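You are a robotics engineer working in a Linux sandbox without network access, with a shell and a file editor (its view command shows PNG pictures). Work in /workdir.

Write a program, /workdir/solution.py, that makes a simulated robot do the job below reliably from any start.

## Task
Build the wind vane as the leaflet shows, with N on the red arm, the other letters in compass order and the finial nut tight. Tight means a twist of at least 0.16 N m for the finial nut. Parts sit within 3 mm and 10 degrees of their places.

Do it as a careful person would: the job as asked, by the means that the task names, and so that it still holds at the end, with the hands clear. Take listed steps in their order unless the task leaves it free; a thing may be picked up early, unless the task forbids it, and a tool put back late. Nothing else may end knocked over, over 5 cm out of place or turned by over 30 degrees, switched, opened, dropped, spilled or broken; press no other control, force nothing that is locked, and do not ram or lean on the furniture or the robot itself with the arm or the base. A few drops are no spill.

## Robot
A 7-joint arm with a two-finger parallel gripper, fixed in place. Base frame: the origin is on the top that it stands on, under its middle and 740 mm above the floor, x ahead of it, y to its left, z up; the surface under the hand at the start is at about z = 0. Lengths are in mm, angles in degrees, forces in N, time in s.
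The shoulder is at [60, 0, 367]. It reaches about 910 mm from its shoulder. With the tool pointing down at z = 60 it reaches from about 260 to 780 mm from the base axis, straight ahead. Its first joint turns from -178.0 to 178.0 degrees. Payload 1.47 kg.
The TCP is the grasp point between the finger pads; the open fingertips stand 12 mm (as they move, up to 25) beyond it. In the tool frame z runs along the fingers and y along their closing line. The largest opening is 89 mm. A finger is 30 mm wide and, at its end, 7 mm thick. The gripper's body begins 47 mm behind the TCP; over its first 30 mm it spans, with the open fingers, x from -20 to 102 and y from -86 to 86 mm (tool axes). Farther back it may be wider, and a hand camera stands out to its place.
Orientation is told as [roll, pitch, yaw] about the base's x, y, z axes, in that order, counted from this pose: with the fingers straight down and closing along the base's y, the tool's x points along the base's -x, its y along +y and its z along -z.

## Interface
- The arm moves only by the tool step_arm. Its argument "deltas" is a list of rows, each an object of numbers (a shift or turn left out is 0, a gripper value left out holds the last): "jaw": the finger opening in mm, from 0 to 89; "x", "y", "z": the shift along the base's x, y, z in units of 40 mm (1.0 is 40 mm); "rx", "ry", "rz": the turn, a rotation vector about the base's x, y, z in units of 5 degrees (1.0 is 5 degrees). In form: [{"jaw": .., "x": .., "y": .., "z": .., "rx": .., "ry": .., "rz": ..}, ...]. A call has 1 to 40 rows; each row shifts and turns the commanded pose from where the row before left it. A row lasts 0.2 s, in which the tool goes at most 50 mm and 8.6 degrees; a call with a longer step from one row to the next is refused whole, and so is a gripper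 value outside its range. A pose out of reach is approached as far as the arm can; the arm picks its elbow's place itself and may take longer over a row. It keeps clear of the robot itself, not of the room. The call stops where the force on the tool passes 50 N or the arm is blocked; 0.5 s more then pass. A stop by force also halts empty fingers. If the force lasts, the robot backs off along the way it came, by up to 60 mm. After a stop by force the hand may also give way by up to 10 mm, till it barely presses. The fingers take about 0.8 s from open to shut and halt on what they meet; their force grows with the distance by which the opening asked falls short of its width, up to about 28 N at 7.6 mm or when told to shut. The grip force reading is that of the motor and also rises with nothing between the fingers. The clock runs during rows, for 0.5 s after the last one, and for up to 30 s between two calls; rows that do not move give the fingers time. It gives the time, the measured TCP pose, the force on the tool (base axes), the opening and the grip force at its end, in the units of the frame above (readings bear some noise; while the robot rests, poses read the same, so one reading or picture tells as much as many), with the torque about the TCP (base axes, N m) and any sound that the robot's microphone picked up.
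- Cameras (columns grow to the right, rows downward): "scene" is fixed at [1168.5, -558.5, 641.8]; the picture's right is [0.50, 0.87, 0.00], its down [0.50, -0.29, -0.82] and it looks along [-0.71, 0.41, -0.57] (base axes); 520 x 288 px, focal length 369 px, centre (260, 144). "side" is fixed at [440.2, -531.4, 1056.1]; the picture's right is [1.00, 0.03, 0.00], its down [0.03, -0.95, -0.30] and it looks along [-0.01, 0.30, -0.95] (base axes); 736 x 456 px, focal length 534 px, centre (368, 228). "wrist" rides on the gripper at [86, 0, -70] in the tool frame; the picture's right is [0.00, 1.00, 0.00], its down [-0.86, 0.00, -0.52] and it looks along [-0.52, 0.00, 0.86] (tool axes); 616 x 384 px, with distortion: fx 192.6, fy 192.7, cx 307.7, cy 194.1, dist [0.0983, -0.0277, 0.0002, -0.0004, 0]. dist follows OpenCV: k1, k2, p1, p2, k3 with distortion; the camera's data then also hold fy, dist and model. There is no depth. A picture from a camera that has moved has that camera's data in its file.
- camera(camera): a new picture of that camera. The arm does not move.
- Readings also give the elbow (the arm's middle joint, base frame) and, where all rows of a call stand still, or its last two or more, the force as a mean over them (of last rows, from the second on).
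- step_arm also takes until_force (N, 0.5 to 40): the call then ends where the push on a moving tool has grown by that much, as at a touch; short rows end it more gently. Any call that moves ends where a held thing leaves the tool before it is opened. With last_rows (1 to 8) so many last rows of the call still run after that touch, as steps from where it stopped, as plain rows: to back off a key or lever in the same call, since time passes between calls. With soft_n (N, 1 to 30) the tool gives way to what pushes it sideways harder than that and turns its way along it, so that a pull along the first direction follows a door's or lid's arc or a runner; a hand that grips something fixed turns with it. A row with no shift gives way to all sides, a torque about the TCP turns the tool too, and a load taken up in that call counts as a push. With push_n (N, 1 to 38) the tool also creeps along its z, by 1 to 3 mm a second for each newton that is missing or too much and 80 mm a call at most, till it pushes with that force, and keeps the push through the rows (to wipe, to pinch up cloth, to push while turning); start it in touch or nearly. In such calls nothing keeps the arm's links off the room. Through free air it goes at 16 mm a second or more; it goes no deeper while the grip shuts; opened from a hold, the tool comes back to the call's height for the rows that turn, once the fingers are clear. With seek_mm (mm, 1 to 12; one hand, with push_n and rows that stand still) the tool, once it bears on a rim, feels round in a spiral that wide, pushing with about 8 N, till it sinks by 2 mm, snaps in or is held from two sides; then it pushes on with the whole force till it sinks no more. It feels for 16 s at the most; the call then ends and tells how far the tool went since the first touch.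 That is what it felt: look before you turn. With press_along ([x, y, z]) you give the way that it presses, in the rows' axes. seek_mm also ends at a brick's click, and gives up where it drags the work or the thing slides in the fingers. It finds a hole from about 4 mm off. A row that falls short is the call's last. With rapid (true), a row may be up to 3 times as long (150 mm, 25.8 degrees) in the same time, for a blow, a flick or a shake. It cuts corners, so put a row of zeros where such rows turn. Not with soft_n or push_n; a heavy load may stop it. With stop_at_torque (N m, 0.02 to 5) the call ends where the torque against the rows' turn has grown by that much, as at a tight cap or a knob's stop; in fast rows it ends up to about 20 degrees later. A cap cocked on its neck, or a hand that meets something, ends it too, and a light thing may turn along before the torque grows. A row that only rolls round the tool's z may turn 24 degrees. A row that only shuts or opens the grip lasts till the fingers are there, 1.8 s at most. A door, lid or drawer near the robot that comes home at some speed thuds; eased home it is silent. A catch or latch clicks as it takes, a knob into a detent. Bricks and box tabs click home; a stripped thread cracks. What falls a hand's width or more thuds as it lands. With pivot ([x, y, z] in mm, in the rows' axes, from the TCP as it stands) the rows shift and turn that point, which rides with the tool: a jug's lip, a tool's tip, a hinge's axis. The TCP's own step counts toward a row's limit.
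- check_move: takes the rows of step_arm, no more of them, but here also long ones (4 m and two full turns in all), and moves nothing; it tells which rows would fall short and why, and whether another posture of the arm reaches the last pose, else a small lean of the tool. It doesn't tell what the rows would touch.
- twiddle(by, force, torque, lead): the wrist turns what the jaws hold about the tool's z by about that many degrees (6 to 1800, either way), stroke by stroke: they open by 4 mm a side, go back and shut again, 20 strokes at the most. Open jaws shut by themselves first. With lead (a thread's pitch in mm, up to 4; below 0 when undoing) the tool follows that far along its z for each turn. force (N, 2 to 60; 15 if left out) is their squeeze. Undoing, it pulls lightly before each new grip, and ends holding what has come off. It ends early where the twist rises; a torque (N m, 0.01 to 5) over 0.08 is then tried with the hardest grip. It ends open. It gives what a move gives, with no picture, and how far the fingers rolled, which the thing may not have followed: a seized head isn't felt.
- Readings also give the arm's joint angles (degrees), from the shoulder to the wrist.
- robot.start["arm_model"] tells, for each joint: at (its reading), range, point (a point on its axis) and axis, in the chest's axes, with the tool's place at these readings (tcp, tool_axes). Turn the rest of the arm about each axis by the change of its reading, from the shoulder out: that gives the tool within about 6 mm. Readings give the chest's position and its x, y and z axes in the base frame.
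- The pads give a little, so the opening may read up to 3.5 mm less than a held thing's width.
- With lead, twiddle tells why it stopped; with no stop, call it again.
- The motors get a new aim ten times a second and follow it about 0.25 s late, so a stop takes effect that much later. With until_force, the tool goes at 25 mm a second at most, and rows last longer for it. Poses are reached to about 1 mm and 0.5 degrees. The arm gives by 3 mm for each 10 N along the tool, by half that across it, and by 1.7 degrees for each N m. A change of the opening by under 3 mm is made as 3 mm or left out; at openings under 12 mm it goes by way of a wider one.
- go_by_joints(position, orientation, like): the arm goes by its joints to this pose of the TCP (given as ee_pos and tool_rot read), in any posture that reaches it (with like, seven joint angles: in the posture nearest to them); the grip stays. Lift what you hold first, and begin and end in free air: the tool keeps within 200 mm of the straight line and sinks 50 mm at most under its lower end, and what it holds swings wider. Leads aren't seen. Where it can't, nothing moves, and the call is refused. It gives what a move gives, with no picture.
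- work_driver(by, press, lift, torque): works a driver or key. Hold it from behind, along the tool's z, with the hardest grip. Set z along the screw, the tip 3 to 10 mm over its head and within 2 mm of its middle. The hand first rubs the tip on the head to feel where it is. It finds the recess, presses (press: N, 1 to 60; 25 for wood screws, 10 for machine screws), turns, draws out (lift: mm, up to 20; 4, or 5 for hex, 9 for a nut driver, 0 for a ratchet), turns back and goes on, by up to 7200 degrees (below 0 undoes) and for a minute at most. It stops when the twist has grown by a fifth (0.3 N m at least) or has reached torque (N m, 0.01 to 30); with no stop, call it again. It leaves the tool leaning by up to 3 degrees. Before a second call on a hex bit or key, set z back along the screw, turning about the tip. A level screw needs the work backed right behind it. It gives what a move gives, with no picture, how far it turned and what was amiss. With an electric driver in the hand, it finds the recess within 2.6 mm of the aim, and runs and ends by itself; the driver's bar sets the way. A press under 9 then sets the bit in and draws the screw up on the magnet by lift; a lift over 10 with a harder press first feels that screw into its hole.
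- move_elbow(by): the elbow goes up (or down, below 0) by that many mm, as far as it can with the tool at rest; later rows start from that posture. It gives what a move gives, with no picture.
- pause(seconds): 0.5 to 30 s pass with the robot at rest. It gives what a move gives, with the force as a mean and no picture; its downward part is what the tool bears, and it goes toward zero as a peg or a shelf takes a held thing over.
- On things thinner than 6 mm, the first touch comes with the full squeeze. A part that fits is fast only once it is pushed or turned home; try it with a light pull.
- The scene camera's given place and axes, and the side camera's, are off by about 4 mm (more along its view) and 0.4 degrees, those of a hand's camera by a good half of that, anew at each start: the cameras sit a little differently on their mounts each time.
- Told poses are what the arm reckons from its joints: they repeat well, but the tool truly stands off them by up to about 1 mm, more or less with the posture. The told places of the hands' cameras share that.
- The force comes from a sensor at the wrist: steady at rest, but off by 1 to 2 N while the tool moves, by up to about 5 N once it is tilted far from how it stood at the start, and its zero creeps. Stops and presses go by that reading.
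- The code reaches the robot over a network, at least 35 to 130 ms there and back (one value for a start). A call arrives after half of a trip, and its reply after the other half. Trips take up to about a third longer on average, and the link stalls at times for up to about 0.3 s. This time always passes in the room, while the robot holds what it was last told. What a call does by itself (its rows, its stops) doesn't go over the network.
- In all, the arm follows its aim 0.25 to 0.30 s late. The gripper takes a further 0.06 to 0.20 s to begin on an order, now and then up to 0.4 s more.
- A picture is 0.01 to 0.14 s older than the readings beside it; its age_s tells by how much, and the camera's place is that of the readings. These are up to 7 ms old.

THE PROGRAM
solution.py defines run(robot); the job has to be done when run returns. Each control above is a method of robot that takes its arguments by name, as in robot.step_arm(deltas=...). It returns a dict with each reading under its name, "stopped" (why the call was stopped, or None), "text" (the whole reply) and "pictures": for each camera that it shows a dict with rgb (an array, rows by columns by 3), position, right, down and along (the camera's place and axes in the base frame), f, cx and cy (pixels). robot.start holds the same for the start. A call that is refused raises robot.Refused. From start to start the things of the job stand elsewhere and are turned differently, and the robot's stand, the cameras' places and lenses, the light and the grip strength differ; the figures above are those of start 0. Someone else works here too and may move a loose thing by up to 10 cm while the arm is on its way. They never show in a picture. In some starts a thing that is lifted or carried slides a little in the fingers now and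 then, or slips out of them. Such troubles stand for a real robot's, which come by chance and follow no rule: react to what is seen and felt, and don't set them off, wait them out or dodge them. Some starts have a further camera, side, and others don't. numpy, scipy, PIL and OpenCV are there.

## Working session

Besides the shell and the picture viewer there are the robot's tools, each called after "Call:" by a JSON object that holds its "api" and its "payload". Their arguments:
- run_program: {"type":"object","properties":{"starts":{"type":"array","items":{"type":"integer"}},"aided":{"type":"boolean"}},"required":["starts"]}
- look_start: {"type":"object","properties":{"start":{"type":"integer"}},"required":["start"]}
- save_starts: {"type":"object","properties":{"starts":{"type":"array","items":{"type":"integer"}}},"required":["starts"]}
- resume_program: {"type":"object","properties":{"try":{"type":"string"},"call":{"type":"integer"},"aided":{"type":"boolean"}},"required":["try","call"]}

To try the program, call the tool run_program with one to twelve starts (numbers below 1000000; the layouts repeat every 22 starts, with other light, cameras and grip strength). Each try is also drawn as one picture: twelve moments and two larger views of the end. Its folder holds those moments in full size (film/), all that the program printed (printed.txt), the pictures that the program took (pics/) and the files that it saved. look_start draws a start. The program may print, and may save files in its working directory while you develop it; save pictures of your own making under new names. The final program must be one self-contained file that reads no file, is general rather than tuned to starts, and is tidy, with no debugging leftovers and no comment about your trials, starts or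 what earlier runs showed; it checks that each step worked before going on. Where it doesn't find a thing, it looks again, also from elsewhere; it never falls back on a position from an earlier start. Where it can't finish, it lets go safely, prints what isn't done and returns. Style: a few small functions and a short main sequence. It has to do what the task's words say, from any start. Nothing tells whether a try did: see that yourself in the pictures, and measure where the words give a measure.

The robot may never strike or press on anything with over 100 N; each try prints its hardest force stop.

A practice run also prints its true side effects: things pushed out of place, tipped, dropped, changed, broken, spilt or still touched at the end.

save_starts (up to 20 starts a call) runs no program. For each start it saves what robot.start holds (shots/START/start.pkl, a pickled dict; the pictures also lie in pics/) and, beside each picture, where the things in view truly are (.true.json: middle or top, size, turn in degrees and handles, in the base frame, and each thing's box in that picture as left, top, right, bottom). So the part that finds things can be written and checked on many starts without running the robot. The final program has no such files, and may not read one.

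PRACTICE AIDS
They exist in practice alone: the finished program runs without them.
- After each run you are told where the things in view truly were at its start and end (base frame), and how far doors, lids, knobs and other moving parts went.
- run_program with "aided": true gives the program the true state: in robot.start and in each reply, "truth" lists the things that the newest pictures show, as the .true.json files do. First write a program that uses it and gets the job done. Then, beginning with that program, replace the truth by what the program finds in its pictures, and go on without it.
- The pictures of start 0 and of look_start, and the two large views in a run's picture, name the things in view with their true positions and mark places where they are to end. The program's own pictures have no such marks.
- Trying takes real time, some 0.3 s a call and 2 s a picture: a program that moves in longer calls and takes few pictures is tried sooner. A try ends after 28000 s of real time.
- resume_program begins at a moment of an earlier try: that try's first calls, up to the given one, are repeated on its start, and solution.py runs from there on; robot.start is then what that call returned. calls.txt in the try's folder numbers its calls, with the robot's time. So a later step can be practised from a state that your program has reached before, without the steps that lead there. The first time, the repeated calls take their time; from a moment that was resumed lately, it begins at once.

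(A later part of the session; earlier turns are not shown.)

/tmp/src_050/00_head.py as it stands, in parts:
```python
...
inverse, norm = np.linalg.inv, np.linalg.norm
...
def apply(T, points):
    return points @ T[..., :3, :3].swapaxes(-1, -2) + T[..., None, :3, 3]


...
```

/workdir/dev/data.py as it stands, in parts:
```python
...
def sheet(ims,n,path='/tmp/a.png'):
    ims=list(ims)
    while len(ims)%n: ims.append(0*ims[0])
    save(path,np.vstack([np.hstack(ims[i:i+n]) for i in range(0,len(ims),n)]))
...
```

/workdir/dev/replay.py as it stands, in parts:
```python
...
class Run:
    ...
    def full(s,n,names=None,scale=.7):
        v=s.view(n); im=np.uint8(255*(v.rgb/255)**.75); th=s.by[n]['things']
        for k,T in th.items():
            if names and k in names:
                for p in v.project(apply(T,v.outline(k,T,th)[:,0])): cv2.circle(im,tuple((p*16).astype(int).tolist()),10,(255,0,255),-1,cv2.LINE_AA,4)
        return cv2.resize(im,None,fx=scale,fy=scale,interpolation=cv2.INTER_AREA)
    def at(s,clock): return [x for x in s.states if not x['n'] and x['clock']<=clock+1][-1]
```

Call:
{"api": "run_program", "payload": {"starts": [173,174,175,176,177,178,179,180,181,182,183,187], "aided": true}}

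```text
start 173: the program ran to its end; ended at 1722 s after 999 calls; force stops 0; side effects: none; picture: runs/051_start173/film.png
truly, at the start (base frame, mm): north letter middle [731.0, -85.0, 27.0], turned -154.0 degrees; east letter middle [688.0, -298.0, 27.0], turned 122.0 degrees; south letter middle [807.0, 59.0, 27.0], turned 60.0 degrees; west letter middle [735.0, -203.0, 27.0], turned -71.0 degrees; ball bearing middle [730.0, 58.0, 5.0], turned -43.0 degrees; cup hub middle [759.0, -12.0, 11.0], turned 16.0 degrees; wind scoop middle [483.0, -302.0, 9.0], turned -169.0 degrees; wind scoop middle [189.0, -178.0, 9.0], turned 104.0 degrees; wind scoop middle [343.0, -124.0, 21.0], turned 22.0 degrees; hub cover middle [377.0, -312.0, 15.0], turned -101.0 degrees; fish vane middle [456.0, 56.0, 32.0], turned 170.0 degrees; finial nut middle [211.0, -304.0, 14.0], turned 162.0 degrees; cup board middle [277.0, -115.0, 10.0], turned -174.0 degrees; leaflet middle [667.0, -455.0, 133.0], turned -180.0 degrees; compass cross middle [550.0, -135.0, 73.0], turned -180.0 degrees
truly, at the end (base frame, mm): north letter middle [549.0, -239.0, 41.0], turned -179.0 degrees; east letter middle [445.0, -135.0, 41.0], turned 180.0 degrees; south letter middle [550.0, -30.0, 41.0], turned 180.0 degrees; west letter middle [655.0, -135.0, 41.0], turned 180.0 degrees; ball bearing middle [550.0, -135.0, 55.0], turned -36.0 degrees; cup hub middle [549.0, -135.0, 71.0], turned 178.0 degrees; wind scoop middle [508.0, -159.0, 85.0], turned -152.0 degrees; wind scoop middle [591.0, -159.0, 85.0], turned -32.0 degrees; wind scoop middle [549.0, -86.0, 85.0], turned 88.0 degrees; hub cover middle [549.0, -135.0, 97.0], turned 37.0 degrees; fish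 vane middle [561.0, -135.0, 132.0], turned -180.0 degrees; finial nut middle [550.0, -135.0, 148.0], turned -2.0 degrees; compass cross middle [550.0, -135.0, 73.0], turned 180.0 degrees; leaflet middle [667.0, -455.0, 133.0], turned -180.0 degrees; vane rest middle [516.0, 51.0, 12.0], turned 174.0 degrees; cup board middle [277.0, -115.0, 10.0], turned -175.0 degrees
The wind vane is built.

start 174: the program ran to its end; ended at 1984 s after 1155 calls; force stops 0; side effects: none; picture: runs/051_start174/film.png
truly, at the start (base frame, mm): north letter middle [634.0, -97.0, 27.0], turned -166.0 degrees; east letter middle [624.0, 44.0, 27.0], turned -6.0 degrees; south letter middle [774.0, -52.0, 27.0], turned -157.0 degrees; west letter middle [863.0, -119.0, 27.0], turned -25.0 degrees; ball bearing middle [652.0, 2.0, 5.0], turned 167.0 degrees; cup hub middle [673.0, -189.0, 11.0], turned 6.0 degrees; wind scoop middle [261.0, 41.0, 9.0], turned -173.0 degrees; wind scoop middle [278.0, -284.0, 9.0], turned -3.0 degrees; wind scoop middle [253.0, 16.0, 9.0], turned -2.0 degrees; hub cover middle [37.0, -313.0, 15.0], turned 74.0 degrees; fish vane middle [472.0, 35.0, 32.0], turned 179.0 degrees; finial nut middle [174.0, -235.0, 14.0], turned 74.0 degrees; compass cross middle [450.0, -135.0, 73.0], turned -180.0 degrees; vane rest middle [425.0, 42.0, 12.0], turned 174.0 degrees; cup board middle [227.0, -102.0, 10.0], turned -178.0 degrees; leaflet middle [531.0, -456.0, 133.0], turned 177.0 degrees
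truly, at the end (base frame, mm): north letter middle [450.0, -239.0, 41.0], turned 180.0 degrees; east letter middle [345.0, -135.0, 41.0], turned 180.0 degrees; south letter middle [450.0, -30.0, 41.0], turned -179.0 degrees; west letter middle [554.0, -134.0, 41.0], turned 180.0 degrees; ball bearing middle [449.0, -135.0, 55.0], turned 69.0 degrees; cup hub middle [450.0, -135.0, 71.0], turned 55.0 degrees; wind scoop middle [490.0, -161.0, 85.0], turned -35.0 degrees; wind scoop middle [407.0, -158.0, 85.0], turned -155.0 degrees; wind scoop middle [452.0, -87.0, 85.0], turned 85.0 degrees; hub cover middle [450.0, -135.0, 97.0], turned 71.0 degrees; fish vane middle [461.0, -135.0, 132.0], turned 180.0 degrees; finial nut middle [449.0, -135.0, 148.0], turned 140.0 degrees; compass cross middle [449.0, -135.0, 73.0], turned 180.0 degrees; leaflet middle [531.0, -456.0, 133.0], turned 177.0 degrees; vane rest middle [425.0, 43.0, 12.0], turned 175.0 degrees; cup board middle [227.0, -102.0, 10.0], turned -178.0 degrees
W: the held thing left the tool; the commanded pose is now the measured one
W: it slipped out
W: the held thing left the tool; the commanded pose is now the measured one
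The wind vane is built.

start 175: the program ran to its end; ended at 2124 s after 1185 calls; force stops 0; side effects: none; picture: runs/051_start175/film.png
truly, at the start (base frame, mm): north letter middle [279.0, -52.0, 27.0], turned 81.0 degrees; east letter middle [322.0, 245.0, 27.0], turned 27.0 degrees; south letter middle [416.0, -61.0, 27.0], turned -97.0 degrees; west letter middle [263.0, 16.0, 27.0], turned -83.0 degrees; ball bearing middle [378.0, 36.0, 5.0], turned -28.0 degrees; cup hub middle [352.0, -39.0, 11.0], turned 137.0 degrees; wind scoop middle [680.0, 255.0, 21.0], turned -174.0 degrees; wind scoop middle [762.0, 299.0, 9.0], turned 62.0 degrees; wind scoop middle [659.0, 480.0, 9.0], turned -46.0 degrees; hub cover middle [490.0, 421.0, 15.0], turned 6.0 degrees; fish vane middle [586.0, 37.0, 32.0], turned -136.0 degrees; finial nut middle [809.0, 243.0, 14.0], turned -9.0 degrees; vane rest middle [572.0, 3.0, 12.0], turned 50.0 degrees; compass cross middle [470.0, 166.0, 73.0], turned 45.0 degrees
truly, at the end (base frame, mm): north letter middle [394.0, 240.0, 41.0], turned 45.0 degrees; east letter middle [542.0, 240.0, 41.0], turned 45.0 degrees; south letter middle [542.0, 92.0, 41.0], turned 45.0 degrees; west letter middle [394.0, 92.0, 41.0], turned -135.0 degrees; ball bearing middle [468.0, 166.0, 55.0], turned 4.0 degrees; cup hub middle [468.0, 166.0, 71.0], turned 157.0 degrees; wind scoop middle [485.0, 212.0, 85.0], turned 68.0 degrees; wind scoop middle [499.0, 129.0, 85.0], turned -52.0 degrees; wind scoop middle [420.0, 158.0, 85.0], turned -173.0 degrees; hub cover middle [467.0, 166.0, 97.0], turned 133.0 degrees; fish vane middle [460.0, 158.0, 132.0], turned 45.0 degrees; finial nut middle [468.0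, 166.0, 148.0], turned -133.0 degrees; compass cross middle [468.0, 166.0, 73.0], turned 45.0 degrees; vane rest middle [572.0, 3.0, 12.0], turned 50.0 degrees; cup board middle [651.0, 308.0, 10.0], turned 46.0 degrees
N: it does not go on
scoop 1: it is not where it was
The wind vane is built.

start 176: the program ran to its end; ended at 2864 s after 1620 calls; force stops 0; side effects: none; picture: runs/051_start176/film.png
truly, at the start (base frame, mm): north letter middle [247.0, -95.0, 27.0], turned -136.0 degrees; east letter middle [208.0, -215.0, 27.0], turned 151.0 degrees; south letter middle [294.0, -231.0, 27.0], turned 45.0 degrees; west letter middle [290.0, 53.0, 27.0], turned 64.0 degrees; ball bearing middle [88.0, -291.0, 5.0], turned -33.0 degrees; cup hub middle [249.0, -26.0, 11.0], turned -86.0 degrees; wind scoop middle [561.0, -293.0, 9.0], turned 103.0 degrees; wind scoop middle [703.0, -302.0, 25.0], turned 78.0 degrees; wind scoop middle [765.0, 49.0, 9.0], turned -12.0 degrees; hub cover middle [643.0, 15.0, 15.0], turned -147.0 degrees; fish vane middle [380.0, -289.0, 32.0], turned 172.0 degrees; finial nut middle [779.0, -233.0, 14.0], turned 165.0 degrees; compass cross middle [450.0, -115.0, 73.0], turned 0.0 degrees; vane rest middle [441.0, -286.0, 12.0], turned -7.0 degrees; cup board middle [655.0, -205.0, 10.0], turned -4.0 degrees
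truly, at the end (base frame, mm): north letter middle [448.0, -10.0, 41.0], turned 0.0 degrees; east letter middle [553.0, -115.0, 41.0], turned 0.0 degrees; south letter middle [448.0, -220.0, 41.0], turned -1.0 degrees; west letter middle [343.0, -115.0, 41.0], turned 179.0 degrees; ball bearing middle [448.0, -115.0, 55.0], turned -163.0 degrees; cup hub middle [448.0, -116.0, 71.0], turned 0.0 degrees; wind scoop middle [405.0, -92.0, 85.0], turned 149.0 degrees; wind scoop middle [449.0, -164.0, 85.0], turned -91.0 degrees; wind scoop middle [489.0, -90.0, 85.0], turned 29.0 degrees; hub cover middle [448.0, -115.0, 97.0], turned 166.0 degrees; fish vane middle [436.0, -115.0, 132.0], turned 0.0 degrees; finial nut middle [448.0, -115.0, 148.0], turned -158.0 degrees; compass cross middle [448.0, -115.0, 73.0], turned 0.0 degrees; vane rest middle [441.0, -288.0, 12.0], turned -7.0 degrees; cup board middle [661.0, -202.0, 10.0], turned -4.0 degrees
E: the held thing left the tool; the commanded pose is now the measured one
E: the held thing left the tool; the commanded pose is now the measured one
scoop 2: it is not where it was
cover: it slipped out
vane: the held thing left the tool; the commanded pose is now the measured one
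vane: the held thing left the tool; the commanded pose is now the measured one
vane: the hand cannot get at it
vane: the hand cannot get at it
The wind vane is built.

start 177: the program ran to its end; ended at 1716 s after 966 calls; force stops 0; side effects: none; picture: runs/051_start177/film.png
truly, at the start (base frame, mm): north letter middle [690.0, -62.0, 27.0], turned -101.0 degrees; east letter middle [568.0, -313.0, 27.0], turned -72.0 degrees; south letter middle [627.0, -71.0, 27.0], turned 129.0 degrees; west letter middle [681.0, 4.0, 27.0], turned -71.0 degrees; ball bearing middle [683.0, -153.0, 5.0], turned -101.0 degrees; cup hub middle [814.0, -30.0, 11.0], turned -111.0 degrees; wind scoop middle [91.0, -219.0, 9.0], turned -30.0 degrees; wind scoop middle [282.0, -76.0, 9.0], turned 78.0 degrees; wind scoop middle [152.0, -312.0, 9.0], turned 19.0 degrees; hub cover middle [305.0, -311.0, 15.0], turned -92.0 degrees; fish vane middle [294.0, 24.0, 25.0], turned -177.0 degrees; finial nut middle [159.0, -244.0, 14.0], turned -176.0 degrees; leaflet middle [478.0, -471.0, 133.0], turned -175.0 degrees; cup board middle [205.0, -115.0, 10.0], turned -180.0 degrees; compass cross middle [450.0, -135.0, 73.0], turned -180.0 degrees
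truly, at the end (base frame, mm): north letter middle [450.0, -239.0, 41.0], turned 180.0 degrees; east letter middle [345.0, -135.0, 41.0], turned 180.0 degrees; south letter middle [449.0, -30.0, 41.0], turned 179.0 degrees; west letter middle [554.0, -134.0, 41.0], turned 0.0 degrees; ball bearing middle [449.0, -134.0, 55.0], turned 173.0 degrees; cup hub middle [449.0, -134.0, 71.0], turned -61.0 degrees; wind scoop middle [448.0, -86.0, 85.0], turned 89.0 degrees; wind scoop middle [492.0, -158.0, 85.0], turned -31.0 degrees; wind scoop middle [408.0, -160.0, 85.0], turned -151.0 degrees; hub cover middle [450.0, -135.0, 97.0], turned -100.0 degrees; fish vane middle [460.0, -135.0, 132.0], turned 180.0 degrees; finial nut middle [449.0, -134.0, 148.0], turned 152.0 degrees; compass cross middle [449.0, -134.0, 73.0], turned 180.0 degrees; leaflet middle [478.0, -471.0, 133.0], turned -175.0 degrees; vane rest middle [460.0, 33.0, 12.0], turned -177.0 degrees; cup board middle [205.0, -115.0, 10.0], turned -180.0 degrees
scoop 2: it is not where it was
The wind vane is built.

start 178: the program ran to its end; ended at 1616 s after 923 calls; force stops 0; side effects: none; picture: runs/051_start178/film.png
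truly, at the start (base frame, mm): north letter middle [664.0, -315.0, 27.0], turned -137.0 degrees; east letter middle [464.0, -387.0, 27.0], turned -56.0 degrees; south letter middle [767.0, -461.0, 27.0], turned 47.0 degrees; west letter middle [759.0, -182.0, 27.0], turned -152.0 degrees; ball bearing middle [691.0, -446.0, 5.0], turned 106.0 degrees; cup hub middle [745.0, -332.0, 11.0], turned 14.0 degrees; wind scoop middle [293.0, 57.0, 16.0], turned -131.0 degrees; wind scoop middle [376.0, -69.0, 9.0], turned 55.0 degrees; wind scoop middle [332.0, -290.0, 9.0], turned 170.0 degrees; hub cover middle [194.0, -117.0, 15.0], turned -65.0 degrees; fish vane middle [521.0, 35.0, 20.0], turned 152.0 degrees; finial nut middle [379.0, 143.0, 14.0], turned -63.0 degrees; leaflet middle [313.0, -477.0, 133.0], turned 130.0 degrees; compass cross middle [506.0, -201.0, 73.0], turned 135.0 degrees; cup board middle [313.0, -17.0, 10.0], turned 127.0 degrees
truly, at the end (base frame, mm): north letter middle [431.0, -276.0, 41.0], turned 136.0 degrees; east letter middle [430.0, -127.0, 41.0], turned 135.0 degrees; south letter middle [579.0, -127.0, 41.0], turned 135.0 degrees; west letter middle [579.0, -275.0, 41.0], turned 135.0 degrees; ball bearing middle [504.0, -201.0, 55.0], turned -127.0 degrees; cup hub middle [505.0, -202.0, 71.0], turned 129.0 degrees; wind scoop middle [514.0, -249.0, 85.0], turned -82.0 degrees; wind scoop middle [541.0, -170.0, 85.0], turned 38.0 degrees; wind scoop middle [459.0, -185.0, 85.0], turned 158.0 degrees; hub cover middle [504.0, -201.0, 97.0], turned -95.0 degrees; fish vane middle [512.0, -209.0, 132.0], turned 135.0 degrees; finial nut middle [504.0, -201.0, 148.0], turned -62.0 degrees; compass cross middle [504.0,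 -201.0, 73.0], turned 135.0 degrees; vane rest middle [627.0, -82.0, 12.0], turned 135.0 degrees; leaflet middle [313.0, -477.0, 133.0], turned 130.0 degrees; cup board middle [313.0, -17.0, 10.0], turned 127.0 degrees
The wind vane is built.

start 179: the program ran to its end; ended at 1859 s after 1063 calls; force stops 0; side effects: none; picture: runs/051_start179/film.png
truly, at the start (base frame, mm): north letter middle [683.0, -309.0, 27.0], turned 146.0 degrees; east letter middle [762.0, -65.0, 27.0], turned -122.0 degrees; south letter middle [776.0, -224.0, 27.0], turned 46.0 degrees; west letter middle [702.0, -96.0, 27.0], turned 84.0 degrees; ball bearing middle [778.0, 10.0, 5.0], turned 37.0 degrees; cup hub middle [804.0, -153.0, 11.0], turned -160.0 degrees; wind scoop middle [315.0, -128.0, 21.0], turned -47.0 degrees; wind scoop middle [289.0, 24.0, 9.0], turned 94.0 degrees; wind scoop middle [577.0, -282.0, 9.0], turned 23.0 degrees; hub cover middle [230.0, -341.0, 15.0], turned 62.0 degrees; fish vane middle [516.0, 71.0, 20.0], turned -174.0 degrees; finial nut middle [132.0, -198.0, 14.0], turned -179.0 degrees; compass cross middle [550.0, -135.0, 73.0], turned -180.0 degrees; cup board middle [298.0, -187.0, 10.0], turned 171.0 degrees; vane rest middle [540.0, 27.0, 12.0], turned 179.0 degrees; leaflet middle [568.0, -468.0, 133.0], turned 177.0 degrees
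truly, at the end (base frame, mm): north letter middle [550.0, -240.0, 41.0], turned -179.0 degrees; east letter middle [445.0, -135.0, 41.0], turned -179.0 degrees; south letter middle [550.0, -30.0, 41.0], turned -179.0 degrees; west letter middle [655.0, -135.0, 41.0], turned 179.0 degrees; ball bearing middle [550.0, -135.0, 55.0], turned 43.0 degrees; cup hub middle [550.0, -135.0, 71.0], turned 61.0 degrees; wind scoop middle [546.0, -87.0, 85.0], turned 91.0 degrees; wind scoop middle [593.0, -157.0, 85.0], turned -29.0 degrees; wind scoop middle [509.0, -161.0, 85.0], turned -149.0 degrees; hub cover middle [550.0, -135.0, 97.0], turned 169.0 degrees; fish vane middle [561.0, -135.0, 132.0], turned 180.0 degrees; finial nut middle [550.0, -135.0, 148.0], turned -138.0 degrees; compass cross middle [550.0, -135.0, 73.0], turned 180.0 degrees; leaflet middle [568.0, -468.0, 133.0], turned 177.0 degrees; vane rest middle [540.0, 27.0, 12.0], turned 179.0 degrees; cup board middle [298.0, -188.0, 10.0], turned 171.0 degrees
The wind vane is built.

start 180: the program ran to its end; ended at 1615 s after 888 calls; force stops 0; side effects: none; picture: runs/051_start180/film.png
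truly, at the start (base frame, mm): north letter middle [650.0, 354.0, 27.0], turned 2.0 degrees; east letter middle [598.0, 483.0, 27.0], turned 133.0 degrees; south letter middle [491.0, 523.0, 27.0], turned -99.0 degrees; west letter middle [684.0, 401.0, 27.0], turned -60.0 degrees; ball bearing middle [425.0, 101.0, 5.0], turned 6.0 degrees; cup hub middle [582.0, 558.0, 11.0], turned 114.0 degrees; wind scoop middle [290.0, -3.0, 9.0], turned 146.0 degrees; wind scoop middle [306.0, 102.0, 30.0], turned 170.0 degrees; wind scoop middle [208.0, 45.0, 9.0], turned -137.0 degrees; hub cover middle [452.0, 27.0, 15.0], turned -79.0 degrees; fish vane middle [287.0, 347.0, 32.0], turned 42.0 degrees; finial nut middle [284.0, 262.0, 14.0], turned 68.0 degrees; leaflet middle [755.0, 64.0, 133.0], turned -136.0 degrees; cup board middle [256.0, 134.0, 10.0], turned -128.0 degrees
truly, at the end (base frame, mm): north letter middle [558.0, 218.0, 41.0], turned -135.0 degrees; east letter middle [409.0, 218.0, 41.0], turned -135.0 degrees; south letter middle [409.0, 366.0, 41.0], turned -135.0 degrees; west letter middle [557.0, 366.0, 41.0], turned 45.0 degrees; ball bearing middle [483.0, 292.0, 55.0], turned -21.0 degrees; cup hub middle [483.0, 292.0, 71.0], turned -137.0 degrees; wind scoop middle [471.0, 245.0, 85.0], turned -107.0 degrees; wind scoop middle [449.0, 326.0, 85.0], turned 133.0 degrees; wind scoop middle [530.0, 304.0, 85.0], turned 13.0 degrees; hub cover middle [483.0, 292.0, 97.0], turned 105.0 degrees; fish vane middle [491.0, 300.0, 132.0], turned -135.0 degrees; finial nut middle [483.0, 292.0, 148.0], turned -153.0 degrees; compass cross middle [483.0, 292.0, 73.0], turned -135.0 degrees; leaflet middle [755.0, 64.0, 133.0], turned -136.0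 degrees; vane rest middle [306.0, 389.0, 12.0], turned -133.0 degrees; cup board middle [256.0, 134.0, 10.0], turned -128.0 degrees
The wind vane is built.

start 181: the program ran to its end; ended at 1642 s after 892 calls; force stops 0; side effects: none; picture: runs/051_start181/film.png
truly, at the start (base frame, mm): north letter middle [25.0, -222.0, 27.0], turned -62.0 degrees; east letter middle [83.0, -278.0, 27.0], turned 91.0 degrees; south letter middle [120.0, -173.0, 27.0], turned 109.0 degrees; west letter middle [95.0, -327.0, 27.0], turned -10.0 degrees; ball bearing middle [261.0, -62.0, 5.0], turned 100.0 degrees; cup hub middle [113.0, -393.0, 11.0], turned 10.0 degrees; wind scoop middle [660.0, -101.0, 9.0], turned -60.0 degrees; wind scoop middle [592.0, -268.0, 21.0], turned 80.0 degrees; wind scoop middle [632.0, -396.0, 9.0], turned -44.0 degrees; hub cover middle [752.0, -44.0, 15.0], turned 125.0 degrees; fish vane middle [320.0, -379.0, 32.0], turned -175.0 degrees; finial nut middle [509.0, -295.0, 14.0], turned -148.0 degrees; leaflet middle [373.0, 139.0, 133.0], turned -2.0 degrees; compass cross middle [350.0, -215.0, 73.0], turned 0.0 degrees
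truly, at the end (base frame, mm): north letter middle [349.0, -109.0, 41.0], turned 0.0 degrees; east letter middle [455.0, -214.0, 41.0], turned 0.0 degrees; south letter middle [349.0, -319.0, 41.0], turned 0.0 degrees; west letter middle [245.0, -214.0, 41.0], turned 179.0 degrees; ball bearing middle [350.0, -214.0, 55.0], turned 134.0 degrees; cup hub middle [349.0, -214.0, 71.0], turned 117.0 degrees; wind scoop middle [348.0, -262.0, 85.0], turned -93.0 degrees; wind scoop middle [391.0, -190.0, 85.0], turned 27.0 degrees; wind scoop middle [308.0, -189.0, 85.0], turned 147.0 degrees; hub cover middle [350.0, -214.0, 97.0], turned -50.0 degrees; fish vane middle [339.0, -214.0, 132.0], turned 0.0 degrees; finial nut middle [350.0, -214.0, 148.0], turned 1.0 degrees; vane rest middle [356.0, -381.0, 12.0], turned -3.0 degrees; compass cross middle [350.0, -214.0, 73.0], turned 0.0 degrees; cup board middle [614.0, -277.0, 10.0], turned -5.0 degrees
The wind vane is built.

start 182: the program ran to its end; ended at 2473 s after 1329 calls; force stops 0; side effects: none; picture: runs/051_start182/film.png
truly, at the start (base frame, mm): north letter middle [46.0, -178.0, 27.0], turned -127.0 degrees; east letter middle [189.0, -40.0, 27.0], turned -161.0 degrees; south letter middle [192.0, -377.0, 27.0], turned -49.0 degrees; west letter middle [259.0, 65.0, 27.0], turned 51.0 degrees; ball bearing middle [488.0, -129.0, 5.0], turned -50.0 degrees; cup hub middle [403.0, -41.0, 11.0], turned 58.0 degrees; wind scoop middle [573.0, -427.0, 9.0], turned 43.0 degrees; wind scoop middle [652.0, -416.0, 9.0], turned 106.0 degrees; wind scoop middle [446.0, -359.0, 14.0], turned 121.0 degrees; hub cover middle [730.0, -331.0, 15.0], turned -134.0 degrees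; fish vane middle [355.0, -445.0, 20.0], turned 124.0 degrees; finial nut middle [614.0, -348.0, 14.0], turned 87.0 degrees; leaflet middle [619.0, -29.0, 133.0], turned -49.0 degrees
truly, at the end (base frame, mm): north letter middle [416.0, -147.0, 41.0], turned -45.0 degrees; east letter middle [416.0, -295.0, 41.0], turned -46.0 degrees; south letter middle [268.0, -296.0, 41.0], turned -46.0 degrees; west letter middle [268.0, -147.0, 41.0], turned -45.0 degrees; ball bearing middle [342.0, -221.0, 55.0], turned -157.0 degrees; cup hub middle [342.0, -221.0, 71.0], turned -162.0 degrees; wind scoop middle [310.0, -258.0, 85.0], turned -132.0 degrees; wind scoop middle [325.0, -176.0, 85.0], turned 108.0 degrees; wind scoop middle [389.0, -230.0, 86.0], turned -12.0 degrees; hub cover middle [342.0, -221.0, 97.0], turned -94.0 degrees; fish vane middle [334.0, -213.0, 132.0], turned -45.0 degrees; finial nut middle [342.0, -221.0, 148.0], turned 171.0 degrees; compass cross middle [342.0, -221.0, 73.0], turned -45.0 degrees; cup board middle [488.0, -413.0, 10.0], turned -45.0 degrees; vane rest middle [223.0, -343.0, 12.0], turned -45.0 degrees; leaflet middle [619.0, -29.0, 133.0], turned -49.0 degrees
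bearing: it does not sit on its seat
scoop 3: it does not sit on its seat
vane: it slipped out
vane: no free way for the arm
The wind vane is built.

start 183: the program ran to its end; ended at 1662 s after 913 calls; force stops 0; side effects: none; picture: runs/051_start183/film.png
truly, at the start (base frame, mm): north letter middle [255.0, 147.0, 27.0], turned -179.0 degrees; east letter middle [376.0, 298.0, 27.0], turned -79.0 degrees; south letter middle [452.0, -27.0, 27.0], turned -43.0 degrees; west letter middle [404.0, -86.0, 27.0], turned -59.0 degrees; ball bearing middle [316.0, 101.0, 5.0], turned 65.0 degrees; cup hub middle [291.0, -44.0, 11.0], turned 121.0 degrees; wind scoop middle [598.0, 444.0, 9.0], turned 59.0 degrees; wind scoop middle [655.0, 388.0, 14.0], turned 61.0 degrees; wind scoop middle [695.0, 138.0, 9.0], turned 129.0 degrees; hub cover middle [541.0, 601.0, 15.0], turned -54.0 degrees; fish vane middle [585.0, 52.0, 32.0], turned 45.0 degrees; finial nut middle [550.0, 464.0, 14.0], turned -75.0 degrees; compass cross middle [470.0, 166.0, 73.0], turned 45.0 degrees; cup board middle [656.0, 302.0, 10.0], turned 40.0 degrees; vane rest middle [584.0, 52.0, 12.0], turned 45.0 degrees; leaflet middle [232.0, 400.0, 133.0], turned 37.0 degrees
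truly, at the end (base frame, mm): north letter middle [396.0, 239.0, 41.0], turned 45.0 degrees; east letter middle [544.0, 239.0, 41.0], turned 45.0 degrees; south letter middle [544.0, 91.0, 41.0], turned 45.0 degrees; west letter middle [396.0, 91.0, 41.0], turned 45.0 degrees; ball bearing middle [470.0, 165.0, 55.0], turned 11.0 degrees; cup hub middle [470.0, 165.0, 71.0], turned -76.0 degrees; wind scoop middle [505.0, 132.0, 85.0], turned -46.0 degrees; wind scoop middle [480.0, 213.0, 85.0], turned 74.0 degrees; wind scoop middle [423.0, 152.0, 85.0], turned -166.0 degrees; hub cover middle [470.0, 165.0, 97.0], turned 124.0 degrees; fish vane middle [462.0, 158.0, 132.0], turned 45.0 degrees; finial nut middle [470.0, 165.0, 148.0], turned 69.0 degrees; compass cross middle [470.0, 165.0, 73.0], turned 45.0 degrees; vane rest middle [584.0, 52.0, 12.0], turned 45.0 degrees; cup board middle [656.0, 302.0, 10.0], turned 40.0 degrees; leaflet middle [232.0, 400.0, 133.0], turned 37.0 degrees
The wind vane is built.

start 187: the program ran to its end; ended at 1952 s after 1093 calls; force stops 0; side effects: none; picture: runs/051_start187/film.png
truly, at the start (base frame, mm): north letter middle [249.0, -140.0, 27.0], turned 115.0 degrees; east letter middle [112.0, -195.0, 27.0], turned -89.0 degrees; south letter middle [313.0, -122.0, 27.0], turned 119.0 degrees; west letter middle [215.0, -78.0, 27.0], turned -61.0 degrees; ball bearing middle [196.0, 128.0, 5.0], turned -9.0 degrees; cup hub middle [220.0, -205.0, 11.0], turned 109.0 degrees; wind scoop middle [716.0, 153.0, 10.0], turned 72.0 degrees; wind scoop middle [300.0, 139.0, 15.0], turned 26.0 degrees; wind scoop middle [533.0, 226.0, 30.0], turned -114.0 degrees; hub cover middle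 [509.0, 329.0, 15.0], turned -39.0 degrees; fish vane middle [371.0, -230.0, 20.0], turned 51.0 degrees; finial nut middle [576.0, 398.0, 14.0], turned -166.0 degrees; vane rest middle [448.0, -98.0, 12.0], turned 45.0 degrees; compass cross middle [364.0, 60.0, 73.0], turned 45.0 degrees
truly, at the end (base frame, mm): north letter middle [289.0, 133.0, 41.0], turned 45.0 degrees; east letter middle [436.0, 132.0, 41.0], turned 45.0 degrees; south letter middle [436.0, -16.0, 41.0], turned 45.0 degrees; west letter middle [288.0, -16.0, 41.0], turned 44.0 degrees; ball bearing middle [362.0, 58.0, 55.0], turned -173.0 degrees; cup hub middle [362.0, 58.0, 71.0], turned -75.0 degrees; wind scoop middle [398.0, 25.0, 85.0], turned -45.0 degrees; wind scoop middle [372.0, 105.0, 85.0], turned 75.0 degrees; wind scoop middle [316.0, 43.0, 85.0], turned -165.0 degrees; hub cover middle [362.0, 58.0, 97.0], turned 8.0 degrees; fish vane middle [355.0, 50.0, 132.0], turned 45.0 degrees; finial nut middle [362.0, 58.0, 148.0], turned -103.0 degrees; compass cross middle [362.0, 58.0, 73.0], turned 45.0 degrees; vane rest middle [448.0, -98.0, 12.0], turned 45.0 degrees; cup board middle [602.0, 210.0, 10.0], turned 69.0 degrees; leaflet middle [249.0, 366.0, 133.0], turned 69.0 degrees
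nut: it is not where it was
nut: it is not where it was
The wind vane is built.
```

```bash
cd /workdir; cp -r src /tmp/src_051; grep -n -A70 "advance vane" runs/051_start176/log.txt | grep -v " \. " | cut -c1-190 | head -150
```

```text
1027: 2053  advance vane
1028- 2053   inspect vane
1029- 2069    -> look views[155, 156, 157] 1s
1030- 2069    -> search vane 0.92 err[-0.5  0.7  0.2][ 0.  0. -0.] vane 0.52 err[ -2.6  -5.  -11.2][ 0. -0. -1.] vane 0.47 err[-19.    3.7   0.3][ -0.   0. 179.] 0s
1031- 2069   direct_plan vane
1032- 2069   -> direct_plan Plan(Hold(w20 c4 skew0) lean 0 at [ 448.5 -113.9  112.3] up [ 0. -0.  1.]) 2s
1033- 2069   grip vane Hold(w20 c4 skew0)
1034- 2075    fit vane [158] share 0.59 moved [ 0.2  0.2 -1.2] [ 0.6  0.5 -0.1] err[-0.2  0.8 -1. ][ 1.  1. -0.]
1035- 2081    shut 20.0 F [0.3 0.2 1.1] lean 1
1036- 2084   slide_on vane Plan(Hold(w20 c4 skew0) lean 0 at [ 448.5 -113.9  112.3] up [ 0. -0.  1.])
1037- 2084    carry vane Plan(Hold(w20 c4 skew0) lean 0 at [ 448.5 -113.9  112.3] up [ 0. -0.  1.]) 34
1038- 2086      STOP the held thing left the tool; the commanded pose is now the measured one [ 511.7 -221.6  189.3] [0.  0.4 1. ] 0.0
1039- 2086     !! travel the held thing left the tool; the commanded pose is now the measured one
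1040- 2086    !! carry the held thing left the tool; the commanded pose is now the measured one
1041- 2086   !! slide_on the held thing left the tool; the commanded pose is now the measured one
1042- 2086   let_go vane Hold(w20 c4 skew0)
1045- 2088    lose vane
1046- 2106   -> look views[159, 160] 1s
1047- 2106   fit cross [159, 160] share 0.52 moved [-0.2  0.2 -0.2] [0.1 0.  0.1] err[0.4 1.3 0.1][ 0. -0.  0.]
1048- 2106   spin hub [-0.   0.1 -0.8] err[0.8 1.8 0.8][ 0. -1.] yaw on cross -2
1049- 2106  !! advance the held thing left the tool; the commanded pose is now the measured one
1050: 2106  advance vane
1051- 2106   find_on_cross vane
1052- 2122    -> look views[161, 162] 1s
1053- 2122    fit cross [161, 162] share 0.53 moved [ 0.5 -0.2  0. ] [-0.1 -0.  -0. ] err[1.  1.1 0.2][-0. -0.  0.]
1054- 2122    spin hub [ 0.1 -0.1  0.5] err[1.5 1.3 0.6][ 0. -0.] yaw on cross -2
1055- 2122   -> find_on_cross False 3s
1056- 2122   find_again vane
1057- 2142    -> look views[163, 164, 165] 2s
1058- 2142    -> search vane 0.80 err[0.6 0.7 0.4][47. 90. 69.] vane 0.80 err[0.5 0.7 0.4][47. 90. 69.] vane 0.80 err[0.5 0.7 0.4][47. 90. 69.] 3s
1059- 2142    discovered vane err[0.6 0.7 0.4][47. 90. 69.] |
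1060- 2142   -> find_again True 5s
1061- 2142   inspect vane
1062- 2163    -> look views[166, 167, 168] 4s
1063- 2163    -> search vane 0.74 err[0.4 0.5 0.3][47. 89. 69.] vane 0.59 err[-1.2  7.3  9.8][-20.  90.   7.] vane 0.54 err[-1.8 11.1 14.4][-28.  86.   1.] 1s
1064- 2163   direct_plan vane
1065- 2163   -> direct_plan None 0s
1066- 2163   staging_plan vane
1067- 2163    direct_plan vane
1068- 2163    -> direct_plan None 0s
1069- 2163    direct_plan vane
1070- 2163    -> direct_plan None 0s
1071- 2163    direct_plan vane
1072- 2163    -> direct_plan None 0s
1073- 2163    direct_plan vane
1074- 2163    -> direct_plan None 0s
1075- 2163    direct_plan vane
1076- 2163    -> direct_plan None 0s
1077- 2163    direct_plan vane
1078- 2163    -> direct_plan None 0s
1079- 2163    direct_plan vane
1080- 2163    -> direct_plan None 0s
1081- 2163    direct_plan vane
1082- 2163    -> direct_plan None 0s
1083- 2163    direct_plan vane
1084- 2163    -> direct_plan None 0s
1085- 2163    direct_plan vane
1086- 2163    -> direct_plan None 0s
1087- 2163    direct_plan vane
1088- 2163    -> direct_plan Plan(Hold(w20 c141 skew0) lean 30 at [ 448.8 -113.9  112.2] up [ 0. -0.  1.]) 0s
1089- 2163   -> staging_plan Plan(Hold(w22 c30 skew0) lean 3 at [663.9  58.9  10. ] up [ 0. -1. -0.]) 2s
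1090- 2163   grip vane Hold(w22 c30 skew0)
1091- 2171    fit vane [169] share 0.55 moved [ 0.2  0.4 -0.4] [ 0.3  0.  -0.1] err[ 0.7  1.  -0.1][48. 89. 70.]
1092- 2177    shut 21.2 F [0.4 0.6 1.5] lean 3
1093- 2180   set_down vane Plan(Hold(w22 c30 skew0) lean 3 at [663.9  58.9  10. ] up [ 0. -1. -0.])
1094- 2180    carry vane Plan(Hold(w22 c30 skew0) lean 3 at [663.9  58.9  10. ] up [ 0. -1. -0.]) 0
1095- 2183      STOP the held thing left the tool; the commanded pose is now the measured one [ 624.5 -100.2  154.2] [0.4 0.2 0.8] 0.0
1096- 2183     !! travel the held thing left the tool; the commanded pose is now the measured one
1097- 2183    !! carry the held thing left the tool; the commanded pose is now the measured one
1098- 2183   !! set_down the held thing left the tool; the commanded pose is now the measured one
1099- 2183   let_go vane Hold(w22 c30 skew0)
1102- 2185    lose vane
1103- 2204   -> look views[170, 171] 1s
1104- 2204   fit cross [170, 171] share 0.54 moved [-0.3 -0.  -0. ] [ 0. -0.  0.] err[0.7 1.  0.2][ 0. -0.  0.]
1105- 2204   spin hub [0.  0.1 0.9] err[1.  1.5 0.5][0. 1.] yaw on cross -1
1106- 2204  !! advance the held thing left the tool; the commanded pose is now the measured one
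1107: 2204  advance vane
1108- 2204   find_on_cross vane
1109- 2220    -> look views[172, 173] 1s
1110- 2220    fit cross [172, 173] share 0.50 moved [ 0.  -0.3 -0. ] [-0.   0.  -0.1] err[0.7 0.7 0.1][-0. -0.  0.]
1111- 2220    spin hub [-0.1 -0.  -1.6] err[1.1 1.2 0.3][ 0. -1.] yaw on cross -2
1112- 2220   -> find_on_cross False 3s
1113- 2220   find_again vane
1114- 2239    -> look views[174, 175, 176] 2s
1115- 2239    -> search vane 0.81 err[-0.8  0.8  0.1][ -93.   21. -103.] vane 0.75 err[-0.8  0.8  0.1][ -93.   21. -103.] vane 0.75 err[-0.8  0.8  0.2][ -93.   21. -102.] 2s
1116- 2239    discovered vane err[-0.8  0.8  0.1][ -93.   21. -103.] |
1117- 2239   -> find_again True 5s
1118- 2239   inspect vane
1119- 2255    -> look views[177, 178, 179] 3s
1120- 2255    -> search vane 0.76 err[-0.9  0.5  0.6][ -93.   20. -103.] vane 0.49 err[ 4.9 -7.8  8.6][-50.  97.  16.] vane 0.47 err[  7.9 -10.3   1.2][  3. 101.  88.] 2s
1121- 2255   direct_plan vane
1122- 2255   -> direct_plan None 0s
1123- 2255   staging_plan vane
1124- 2255   -> staging_plan None 0s
1125- 2255   staging_plan vane
1126- 2255   -> staging_plan None 0s
1127- 2255   staging_plan vane None
1128- 2255   -> staging_plan None 0s
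1129- 2255  !! advance the hand cannot get at it
1130: 2255  advance vane
1131- 2255   inspect vane
1132- 2277    -> look views[180, 181, 182] 3s
1133- 2277    -> search vane 0.76 err[-1.1  0.5  0.3][ -93.   20. -103.] vane 0.53 err[ 2.9 -6.4  9.2][-60.  92.  -0.] vane 0.49 err[ 3.3 -6.6  9.4][-57.  93.   5.] 1s
1134- 2277   direct_plan vane
1135- 2277   -> direct_plan None 0s
1136- 2277   staging_plan vane
1137- 2277   -> staging_plan None 0s
1138- 2277   staging_plan vane
1139- 2277   -> staging_plan None 0s
1140- 2277   staging_plan vane None
1141- 2277   -> staging_plan None 0s
1142- 2277  !! advance the hand cannot get at it
1143: 2277  advance vane
1144- 2277   inspect vane
1145- 2294    -> look views[183, 184, 185] 3s
1146- 2294    -> search vane 0.76 err[-0.7  0.6  0.9][ -93.   21. -102.] vane 0.76 err[-0.7  0.5  0.9][ -93.   20. -104.] vane 0.60 err[ 1.1 -1.3 -1.4][ -90.  -16. -132.] 2s
1147- 2294   direct_plan vane
1148- 2294   -> direct_plan None 0s
1149- 2294   staging_plan vane
1150- 2294    direct_plan vane
1151- 2294    -> direct_plan None 0s
1152- 2294    direct_plan vane
1153- 2294    -> direct_plan None 0s
1154- 2294    direct_plan vane
1155- 2294    -> direct_plan None 0s
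1156- 2294    direct_plan vane
1157- 2294    -> direct_plan None 0s
1158- 2294    direct_plan vane
1159- 2294    -> direct_plan None 0s
1160- 2294    direct_plan vane
1161- 2294    -> direct_plan None 0s
1162- 2294    direct_plan vane
1163- 2294    -> direct_plan None 0s
1164- 2294    direct_plan vane
1165- 2294    -> direct_plan None 0s
1166- 2294    direct_plan vane
1167- 2294    -> direct_plan None 0s
1168- 2294    direct_plan vane
1169- 2294    -> direct_plan None 0s
1170- 2294    direct_plan vane
1171- 2294    -> direct_plan None 0s
1172- 2294    direct_plan vane
1173- 2294    -> direct_plan None 0s
1174- 2294    direct_plan vane
1175- 2294    -> direct_plan None 0s
1176- 2294    direct_plan vane
1177- 2294    -> direct_plan None 0s
1178- 2294   -> staging_plan None 1s
1179- 2294   staging_plan vane
1180- 2294    staging_plan vane
```

```bash
cd /workdir && sed -n 1180,1260p runs/051_start176/log.txt | grep -v "direct_plan" | cut -c1-190 | head -40; cat dev/replay.py | head -60; sed -n 80,140p dev/wrap.py; ls runs/051_start176
```

```text
 2294    staging_plan vane
 2294    -> staging_plan None 1s
 2294    staging_plan vane
 2294    -> staging_plan None 1s
 2294    staging_plan vane
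 2294    -> staging_plan None 1s
 2294    staging_plan vane
 2294    -> staging_plan None 1s
 2294    staging_plan vane
 2294    -> staging_plan None 1s
 2294   -> staging_plan None 3s
 2294   staging_plan vane None
 2294   -> staging_plan Plan(Hold(w22 c66 skew0) lean 21 at [666.5  57.5  18.2] up [-0.1  0.9 -0.3]) 0s
 2294   grip vane Hold(w22 c66 skew0)
 2310    fit vane [186] share 0.52 moved [-1.5  0.6 -1.1] [-0.5  0.2 -0.2] err[-2.2  1.2 -0.3][ -94.   21. -103.]
 2315    shut 21.2 F [0.  1.1 1. ] lean 22
 2318   set_down vane Plan(Hold(w22 c66 skew0) lean 21 at [666.5  57.5  18.2] up [-0.1  0.9 -0.3])
 2318    carry vane Plan(Hold(w22 c66 skew0) lean 21 at [666.5  57.5  18.2] up [-0.1  0.9 -0.3]) 0
 2328    INHAND vane 187 lean 21 camup 0.1 nominal err[2.1 0.1 3.9][  93.  -22. -102.] used err[ 0.9  2.3 -1.1][  93.  -21. -104.] w 21.2
 2330    . 0.0 [664.   35.7  69. ] F [ 1.1  0.  -0.7] 21.2
 2330    lower inf
 2331     . [-0.2 -0.3 -8. ] [663.6  35.9  61.1] F [ 0.8 -0.1 -0.7] 21.2
 2332     . [ 0.1 -0.4 -8. ] [663.5  34.4  52.9] F [ 0.7  0.1 -0.7] 21.2
 2334     . [ 0.1  0.6 -6.6] [663.9  35.7  46.3] F [ 0.8 -0.4 -0.8] 21.2
 2335     . [-0.1 -0.3 -0.9] [663.8  35.8  45.8] F [ 0.8 -0.1 -1.1] 21.2
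 2337     . [ 0.  -0.4 -0.9] [664.1  34.8  44.6] F [ 1.1 -0.1 -0.9] 21.2
 2338     . [-0.2  0.3 -0.9] [663.9  34.8  43.8] F [ 1.  -0.1 -0.6] 21.2
 2340     . [-0.  -0.  -0.9] [663.8  34.9  43.3] F [ 0.9 -0.1 -0.8] 21.2
 2341     . [-0.  -0.  -0.9] [663.7  35.1  42.3] F [ 0.8 -0.2 -0.6] 21.2
 2342     . [-0.  -0.  -0.9] [663.5  35.   41.5] F [ 1.  -0.1 -1.1] 21.2
 2344     . [-0.  -0.  -0.9] [663.7  35.4  40.8] F [ 0.9  0.  -0.8] 21.2
 2345     . [-0.   0.  -0.9] [663.5  35.4  40. ] F [ 1.  -0.3 -0.7] 21.2
 2347     . [-0.  -0.  -0.9] [663.4  35.5  39.5] F [ 0.8  0.1 -0.6] 21.2
 2348     . [-0.   0.  -0.9] [664.   34.9  38.7] F [ 0.7 -0.3 -0.9] 21.2
 2350     . [-0.1 -0.  -0.9] [663.9  35.2  37.5] F [ 0.8  0.  -0.8] 21.2
 2351     . [-0.   0.  -0.9] [663.9  35.3  37.1] F [ 0.8  0.  -0.7] 21.2
 2353     . [-0.   0.  -0.9] [664.   35.3  37. ] F [ 0.9 -0.3  0.2] 21.2
 2354     . [-0.  -0.  -0.9] [664.1  35.3  36.1] F [ 0.4 -0.4  1.2] 21.2
 2354    -> lower True 0s
 2354    release vane Hold(w22 c66 skew0)
exec(open('/workdir/dev/data.py').read())
import os
class Run:
    def __init__(s,name):
        s.dir=f'/workdir/runs/{name}'; s.states=pickle.load(open(s.dir+'/states.pkl','rb'))
        for x in s.states:
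            if 'leaflet' in x['things']: x['things']['easel']=x['things'].pop('leaflet')
        s.by={x['n']:x for x in s.states if x['n']}
        s.files=sorted(glob.glob(s.dir+'/pics/*_wrist.json'),key=lambda f:int(os.path.basename(f).split('_')[0]))[1:]
        s.cal=Calibration(*s.states[-1]['cal']) if 'cal' in s.states[-1] else Calibration(error=s.states[-1]['error'])
    def view(s,n):
        st=s.by[n]; f=s.files[n-1]; p=json.load(open(f))
        assert norm(np.subtract(p['position'],st['position']))<.2,(p['position'],st['position'])
        p['rgb']=np.ascontiguousarray(cv2.imread(f[:-4]+'png')[:,:,::-1])
        rd=st.get('readings') or {'ee_pos':st['tool'][:3,3],'tool_rot':Rotation.from_matrix(st['tool'][:3,:3]@DOWN).as_euler('xyz',degrees=True),'joint angles':st['joints'],'gripper_width':st['opening']}
        v=View(p,rd,s.cal); v.n=n; return v
    def recal(s):
        first=[x for x in s.states if not x['n']][0]; N=max(x['n'] for x in s.states if x['n'] and x['clock']<=first['clock'])
        s.cal=Calibration()
        T,s.cal=calibrate([s.view(n) for n in range(1,N+1)],'cross',s.by[N]['things']['cross'],s.by[N]['things']); return N,T
    def truth(s,n): return true_poses(s.by[n]['truth'] or [])
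    def full(s,n,names=None,scale=.7):
        v=s.view(n); im=np.uint8(255*(v.rgb/255)**.75); th=s.by[n]['things']
        for k,T in th.items():
            if names and k in names:
                for p in v.project(apply(T,v.outline(k,T,th)[:,0])): cv2.circle(im,tuple((p*16).astype(int).tolist()),10,(255,0,255),-1,cv2.LINE_AA,4)
        return cv2.resize(im,None,fx=scale,fy=scale,interpolation=cv2.INTER_AREA)
    def at(s,clock): return [x for x in s.states if not x['n'] and x['clock']<=clock+1][-1]
    DEV['pics'] += 1; view.n = DEV['pics']
    DEV['states'].append(dict(n=view.n, clock=self.arm.reply['clock'], position=reply['pictures']['wrist']['position'], tool=self.arm.tool, joints=self.arm.joints, opening=self.arm.opening, cal=tuple(self.calibration),
                              readings={k: self.arm.reply[k] for k in ('ee_pos', 'tool_rot', 'joint angles', 'gripper_width')},
                              things=dict(self.things), seated=list(self.seated), truth=reply.get('truth')))
    return view
Scene.picture = picture
def fit(views, name, T, things, doubt, reach, *a):
    U, share = _fit(views, name, T, things, doubt, reach, *a)
    if sys._getframe(1).f_code.co_name not in ('judged', '<genexpr>', '<listcomp>', 'follow_spin', 'fitted') and (sys._getframe(1).f_code.co_name != 'come_off' or share < .36):
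        log('fit', name, [v.n for v in views], 'share %.2f' % share, 'moved', middle_of(name, U) - middle_of(name, T), turn_between(T, U), against(name, U))
    return U, share
def seen_in_hand(scene, view, name, hold):
    guesses = _seen(scene, view, name, hold); held = best(guesses).pose; tool = scene.arm.tool; DEV['states'][-1].update(hold=tuple(hold), held=name)
    log('INHAND', name, view.n, 'lean %.0f camup %.1f' % (lean(tool), tool[2, 0]), 'nominal', against(name, tool @ inverse(hold.tool)), 'used', against(name, tool @ held), 'w', scene.arm.opening)
    return guesses
_sounded = sounded
def sounded(arm, guesses, rim):
    held = _sounded(arm, guesses, rim); log('FELT', 'nominal', (arm.tool @ guesses[0].pose)[:3, 3] - (arm.tool @ held)[:3, 3], 'seen', (arm.tool @ best(guesses).pose)[:3, 3] - (arm.tool @ held)[:3, 3]); return held
_spin = Scene.follow_spin
def follow_spin(self, views, name, riders):
    T = self.things[name]; _spin(self, views, name, riders)
    log('spin', name, turn_between(T, self.things[name]), against(name, self.things[name]), 'yaw on cross %.0f' % heading((inverse(self.things['cross']) @ self.things[name])[:3, 0]))
Scene.follow_spin = follow_spin
def discover(*a, **k):
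    found = _discover(*a, **k); log('discovered', *['%s %s |' % (n, against(n, T)) for n, T in found.items()]); return found
_cal = calibrate
def calibrate(views, *a):
    r = _cal(views, *a); log('CAL', against('cross', r[0]), np.round(r[1][0] * 10), r[1][1][:3, 3], turn_between(pose(), r[1][1]), 'clarity %.2f' % r[1][2]); return r
def advance(scene, name):
    DEV['scene'] = scene
    DEV['states'].append(dict(n=None, clock=scene.arm.reply['clock'], name=name, joints=scene.arm.joints, cal=tuple(scene.calibration), things=dict(scene.things), seated=list(scene.seated), last_seen=dict(scene.last_seen), mount=scene.mount))
    try: return _advance(scene, name)
    finally: pickle.dump(DEV['states'], open('states.pkl', 'wb'))
def run(robot):
    t = time.process_time()
    try: _run(robot)
    except Exception: log(traceback.format_exc()); print(traceback.format_exc()[-400:])
    pickle.dump(DEV['states'], open('states.pkl', 'wb'))
    log('END cpu %.0f' % (time.process_time() - t))
calls.txt
film
film.png
log.txt
pics
printed.txt
solution.py
states.pkl
```

```bash
cd /workdir && sed -n 1260,1330p runs/051_start176/log.txt | grep -v " \. " | grep -v "direct_plan vane\|direct_plan None" | cut -c1-190 | head -40; cat > /tmp/v.py <<'EOF'
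exec(open('/workdir/dev/replay.py').read())
R=Run('051_start176')
st=R.at(2277); th=st['things']; print(th['vane'].round(2), norm(th['vane'][:2,3]))
print(apply(inverse(th['cross']), th['vane'][None,:3,3]))
sheet([R.full(n,['vane'],.6) for n in (180,181,182,186)],2)
EOF
OMP_NUM_THREADS=1 python /tmp/v.py; grep -n "def sheet" -A8 dev/*.py | head -12
```

```text
 2412    -> lower True 0s
 2412    release vane Hold(w22 c24 skew0)
 2416  advance vane
 2416   inspect vane
 2431    -> look views[193, 194, 195] 2s
 2431    -> search vane 0.86 err[2.8 1.8 0.6][ 75. -71. -68.] vane 0.51 err[ 2.4 11.7 11.3][  0. -90.  -3.] vane 0.45 err[ 0.6 12.5  9.6][ -6. -95.   7.] 1s
 2431   -> direct_plan Plan(Hold(w20 c141 skew0) lean 30 at [ 448.6 -114.3  112.1] up [ 0. -0.  1.]) 0s
 2431   grip vane Hold(w20 c141 skew0)
 2439    fit vane [196] share 0.59 moved [0.  0.2 0. ] [-0.5  0.  -0. ] err[2.8 2.  0.6][ 75. -70. -68.]
 2444    shut 20.0 F [ 0.6 -0.8  1.4] lean 61
 2447   slide_on vane Plan(Hold(w20 c141 skew0) lean 30 at [ 448.6 -114.3  112.1] up [ 0. -0.  1.])
 2447    carry vane Plan(Hold(w20 c141 skew0) lean 30 at [ 448.6 -114.3  112.1] up [ 0. -0.  1.]) 34
 2455    INHAND vane 197 lean 30 camup -0.5 nominal err[2.6 0.4 1.3][ -0. -10.   0.] used err[2.4 0.5 0.1][ -8. -11.   1.] w 20.0
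 2455    fit cross [197] share 0.51 moved [-0.1 -0.6 -0.6] [0.  0.  0.1] err[ 0.6  0.2 -0.4][-0. -0.  0.]
 2455    sounded vane 0.57 err[-446.9  104.5 -177. ][-117. -121.   35.] vane 0.44 err[-447.3  104.3 -176.9][-113. -118.   40.] vane 0.07 err[-445.2  104.6 -174. ][-110. -116.   40.]
 2459     lower inf
 2471     -> lower True 0s
 2472    FELT nominal [ 0.  -0.   0.8] seen [ 0.  -0.   0.8]
 2474    lower 3.3
[[  -0.84   -0.24   -0.49  594.11]
 [  -0.54    0.26    0.8  -140.92]
 [  -0.06    0.94   -0.35   17.9 ]
 [   0.      0.      0.      1.  ]] 610.5905281369412
[[145.14 -26.88  17.23]]
dev/data.py:16:def sheet(ims,n,path='/tmp/a.png'):
dev/data.py-17-    ims=list(ims)
dev/data.py-18-    while len(ims)%n: ims.append(0*ims[0])
dev/data.py-19-    save(path,np.vstack([np.hstack(ims[i:i+n]) for i in range(0,len(ims),n)]))
dev/data.py-20-RUNS=['023_start%d'%n for n in (22,24,33,38,39,41,32)]
dev/data.py-21-def prepared(run,tags=None):
dev/data.py-22-    D=load(run,tags); th=true_poses(D['seen'])
dev/data.py-23-    V=[p['view'] for p in D['pics'] if p['tag'] in('cross','survey','low')]
dev/data.py-24-    err,T=calibrate(V,'cross',th['cross'],th)
```

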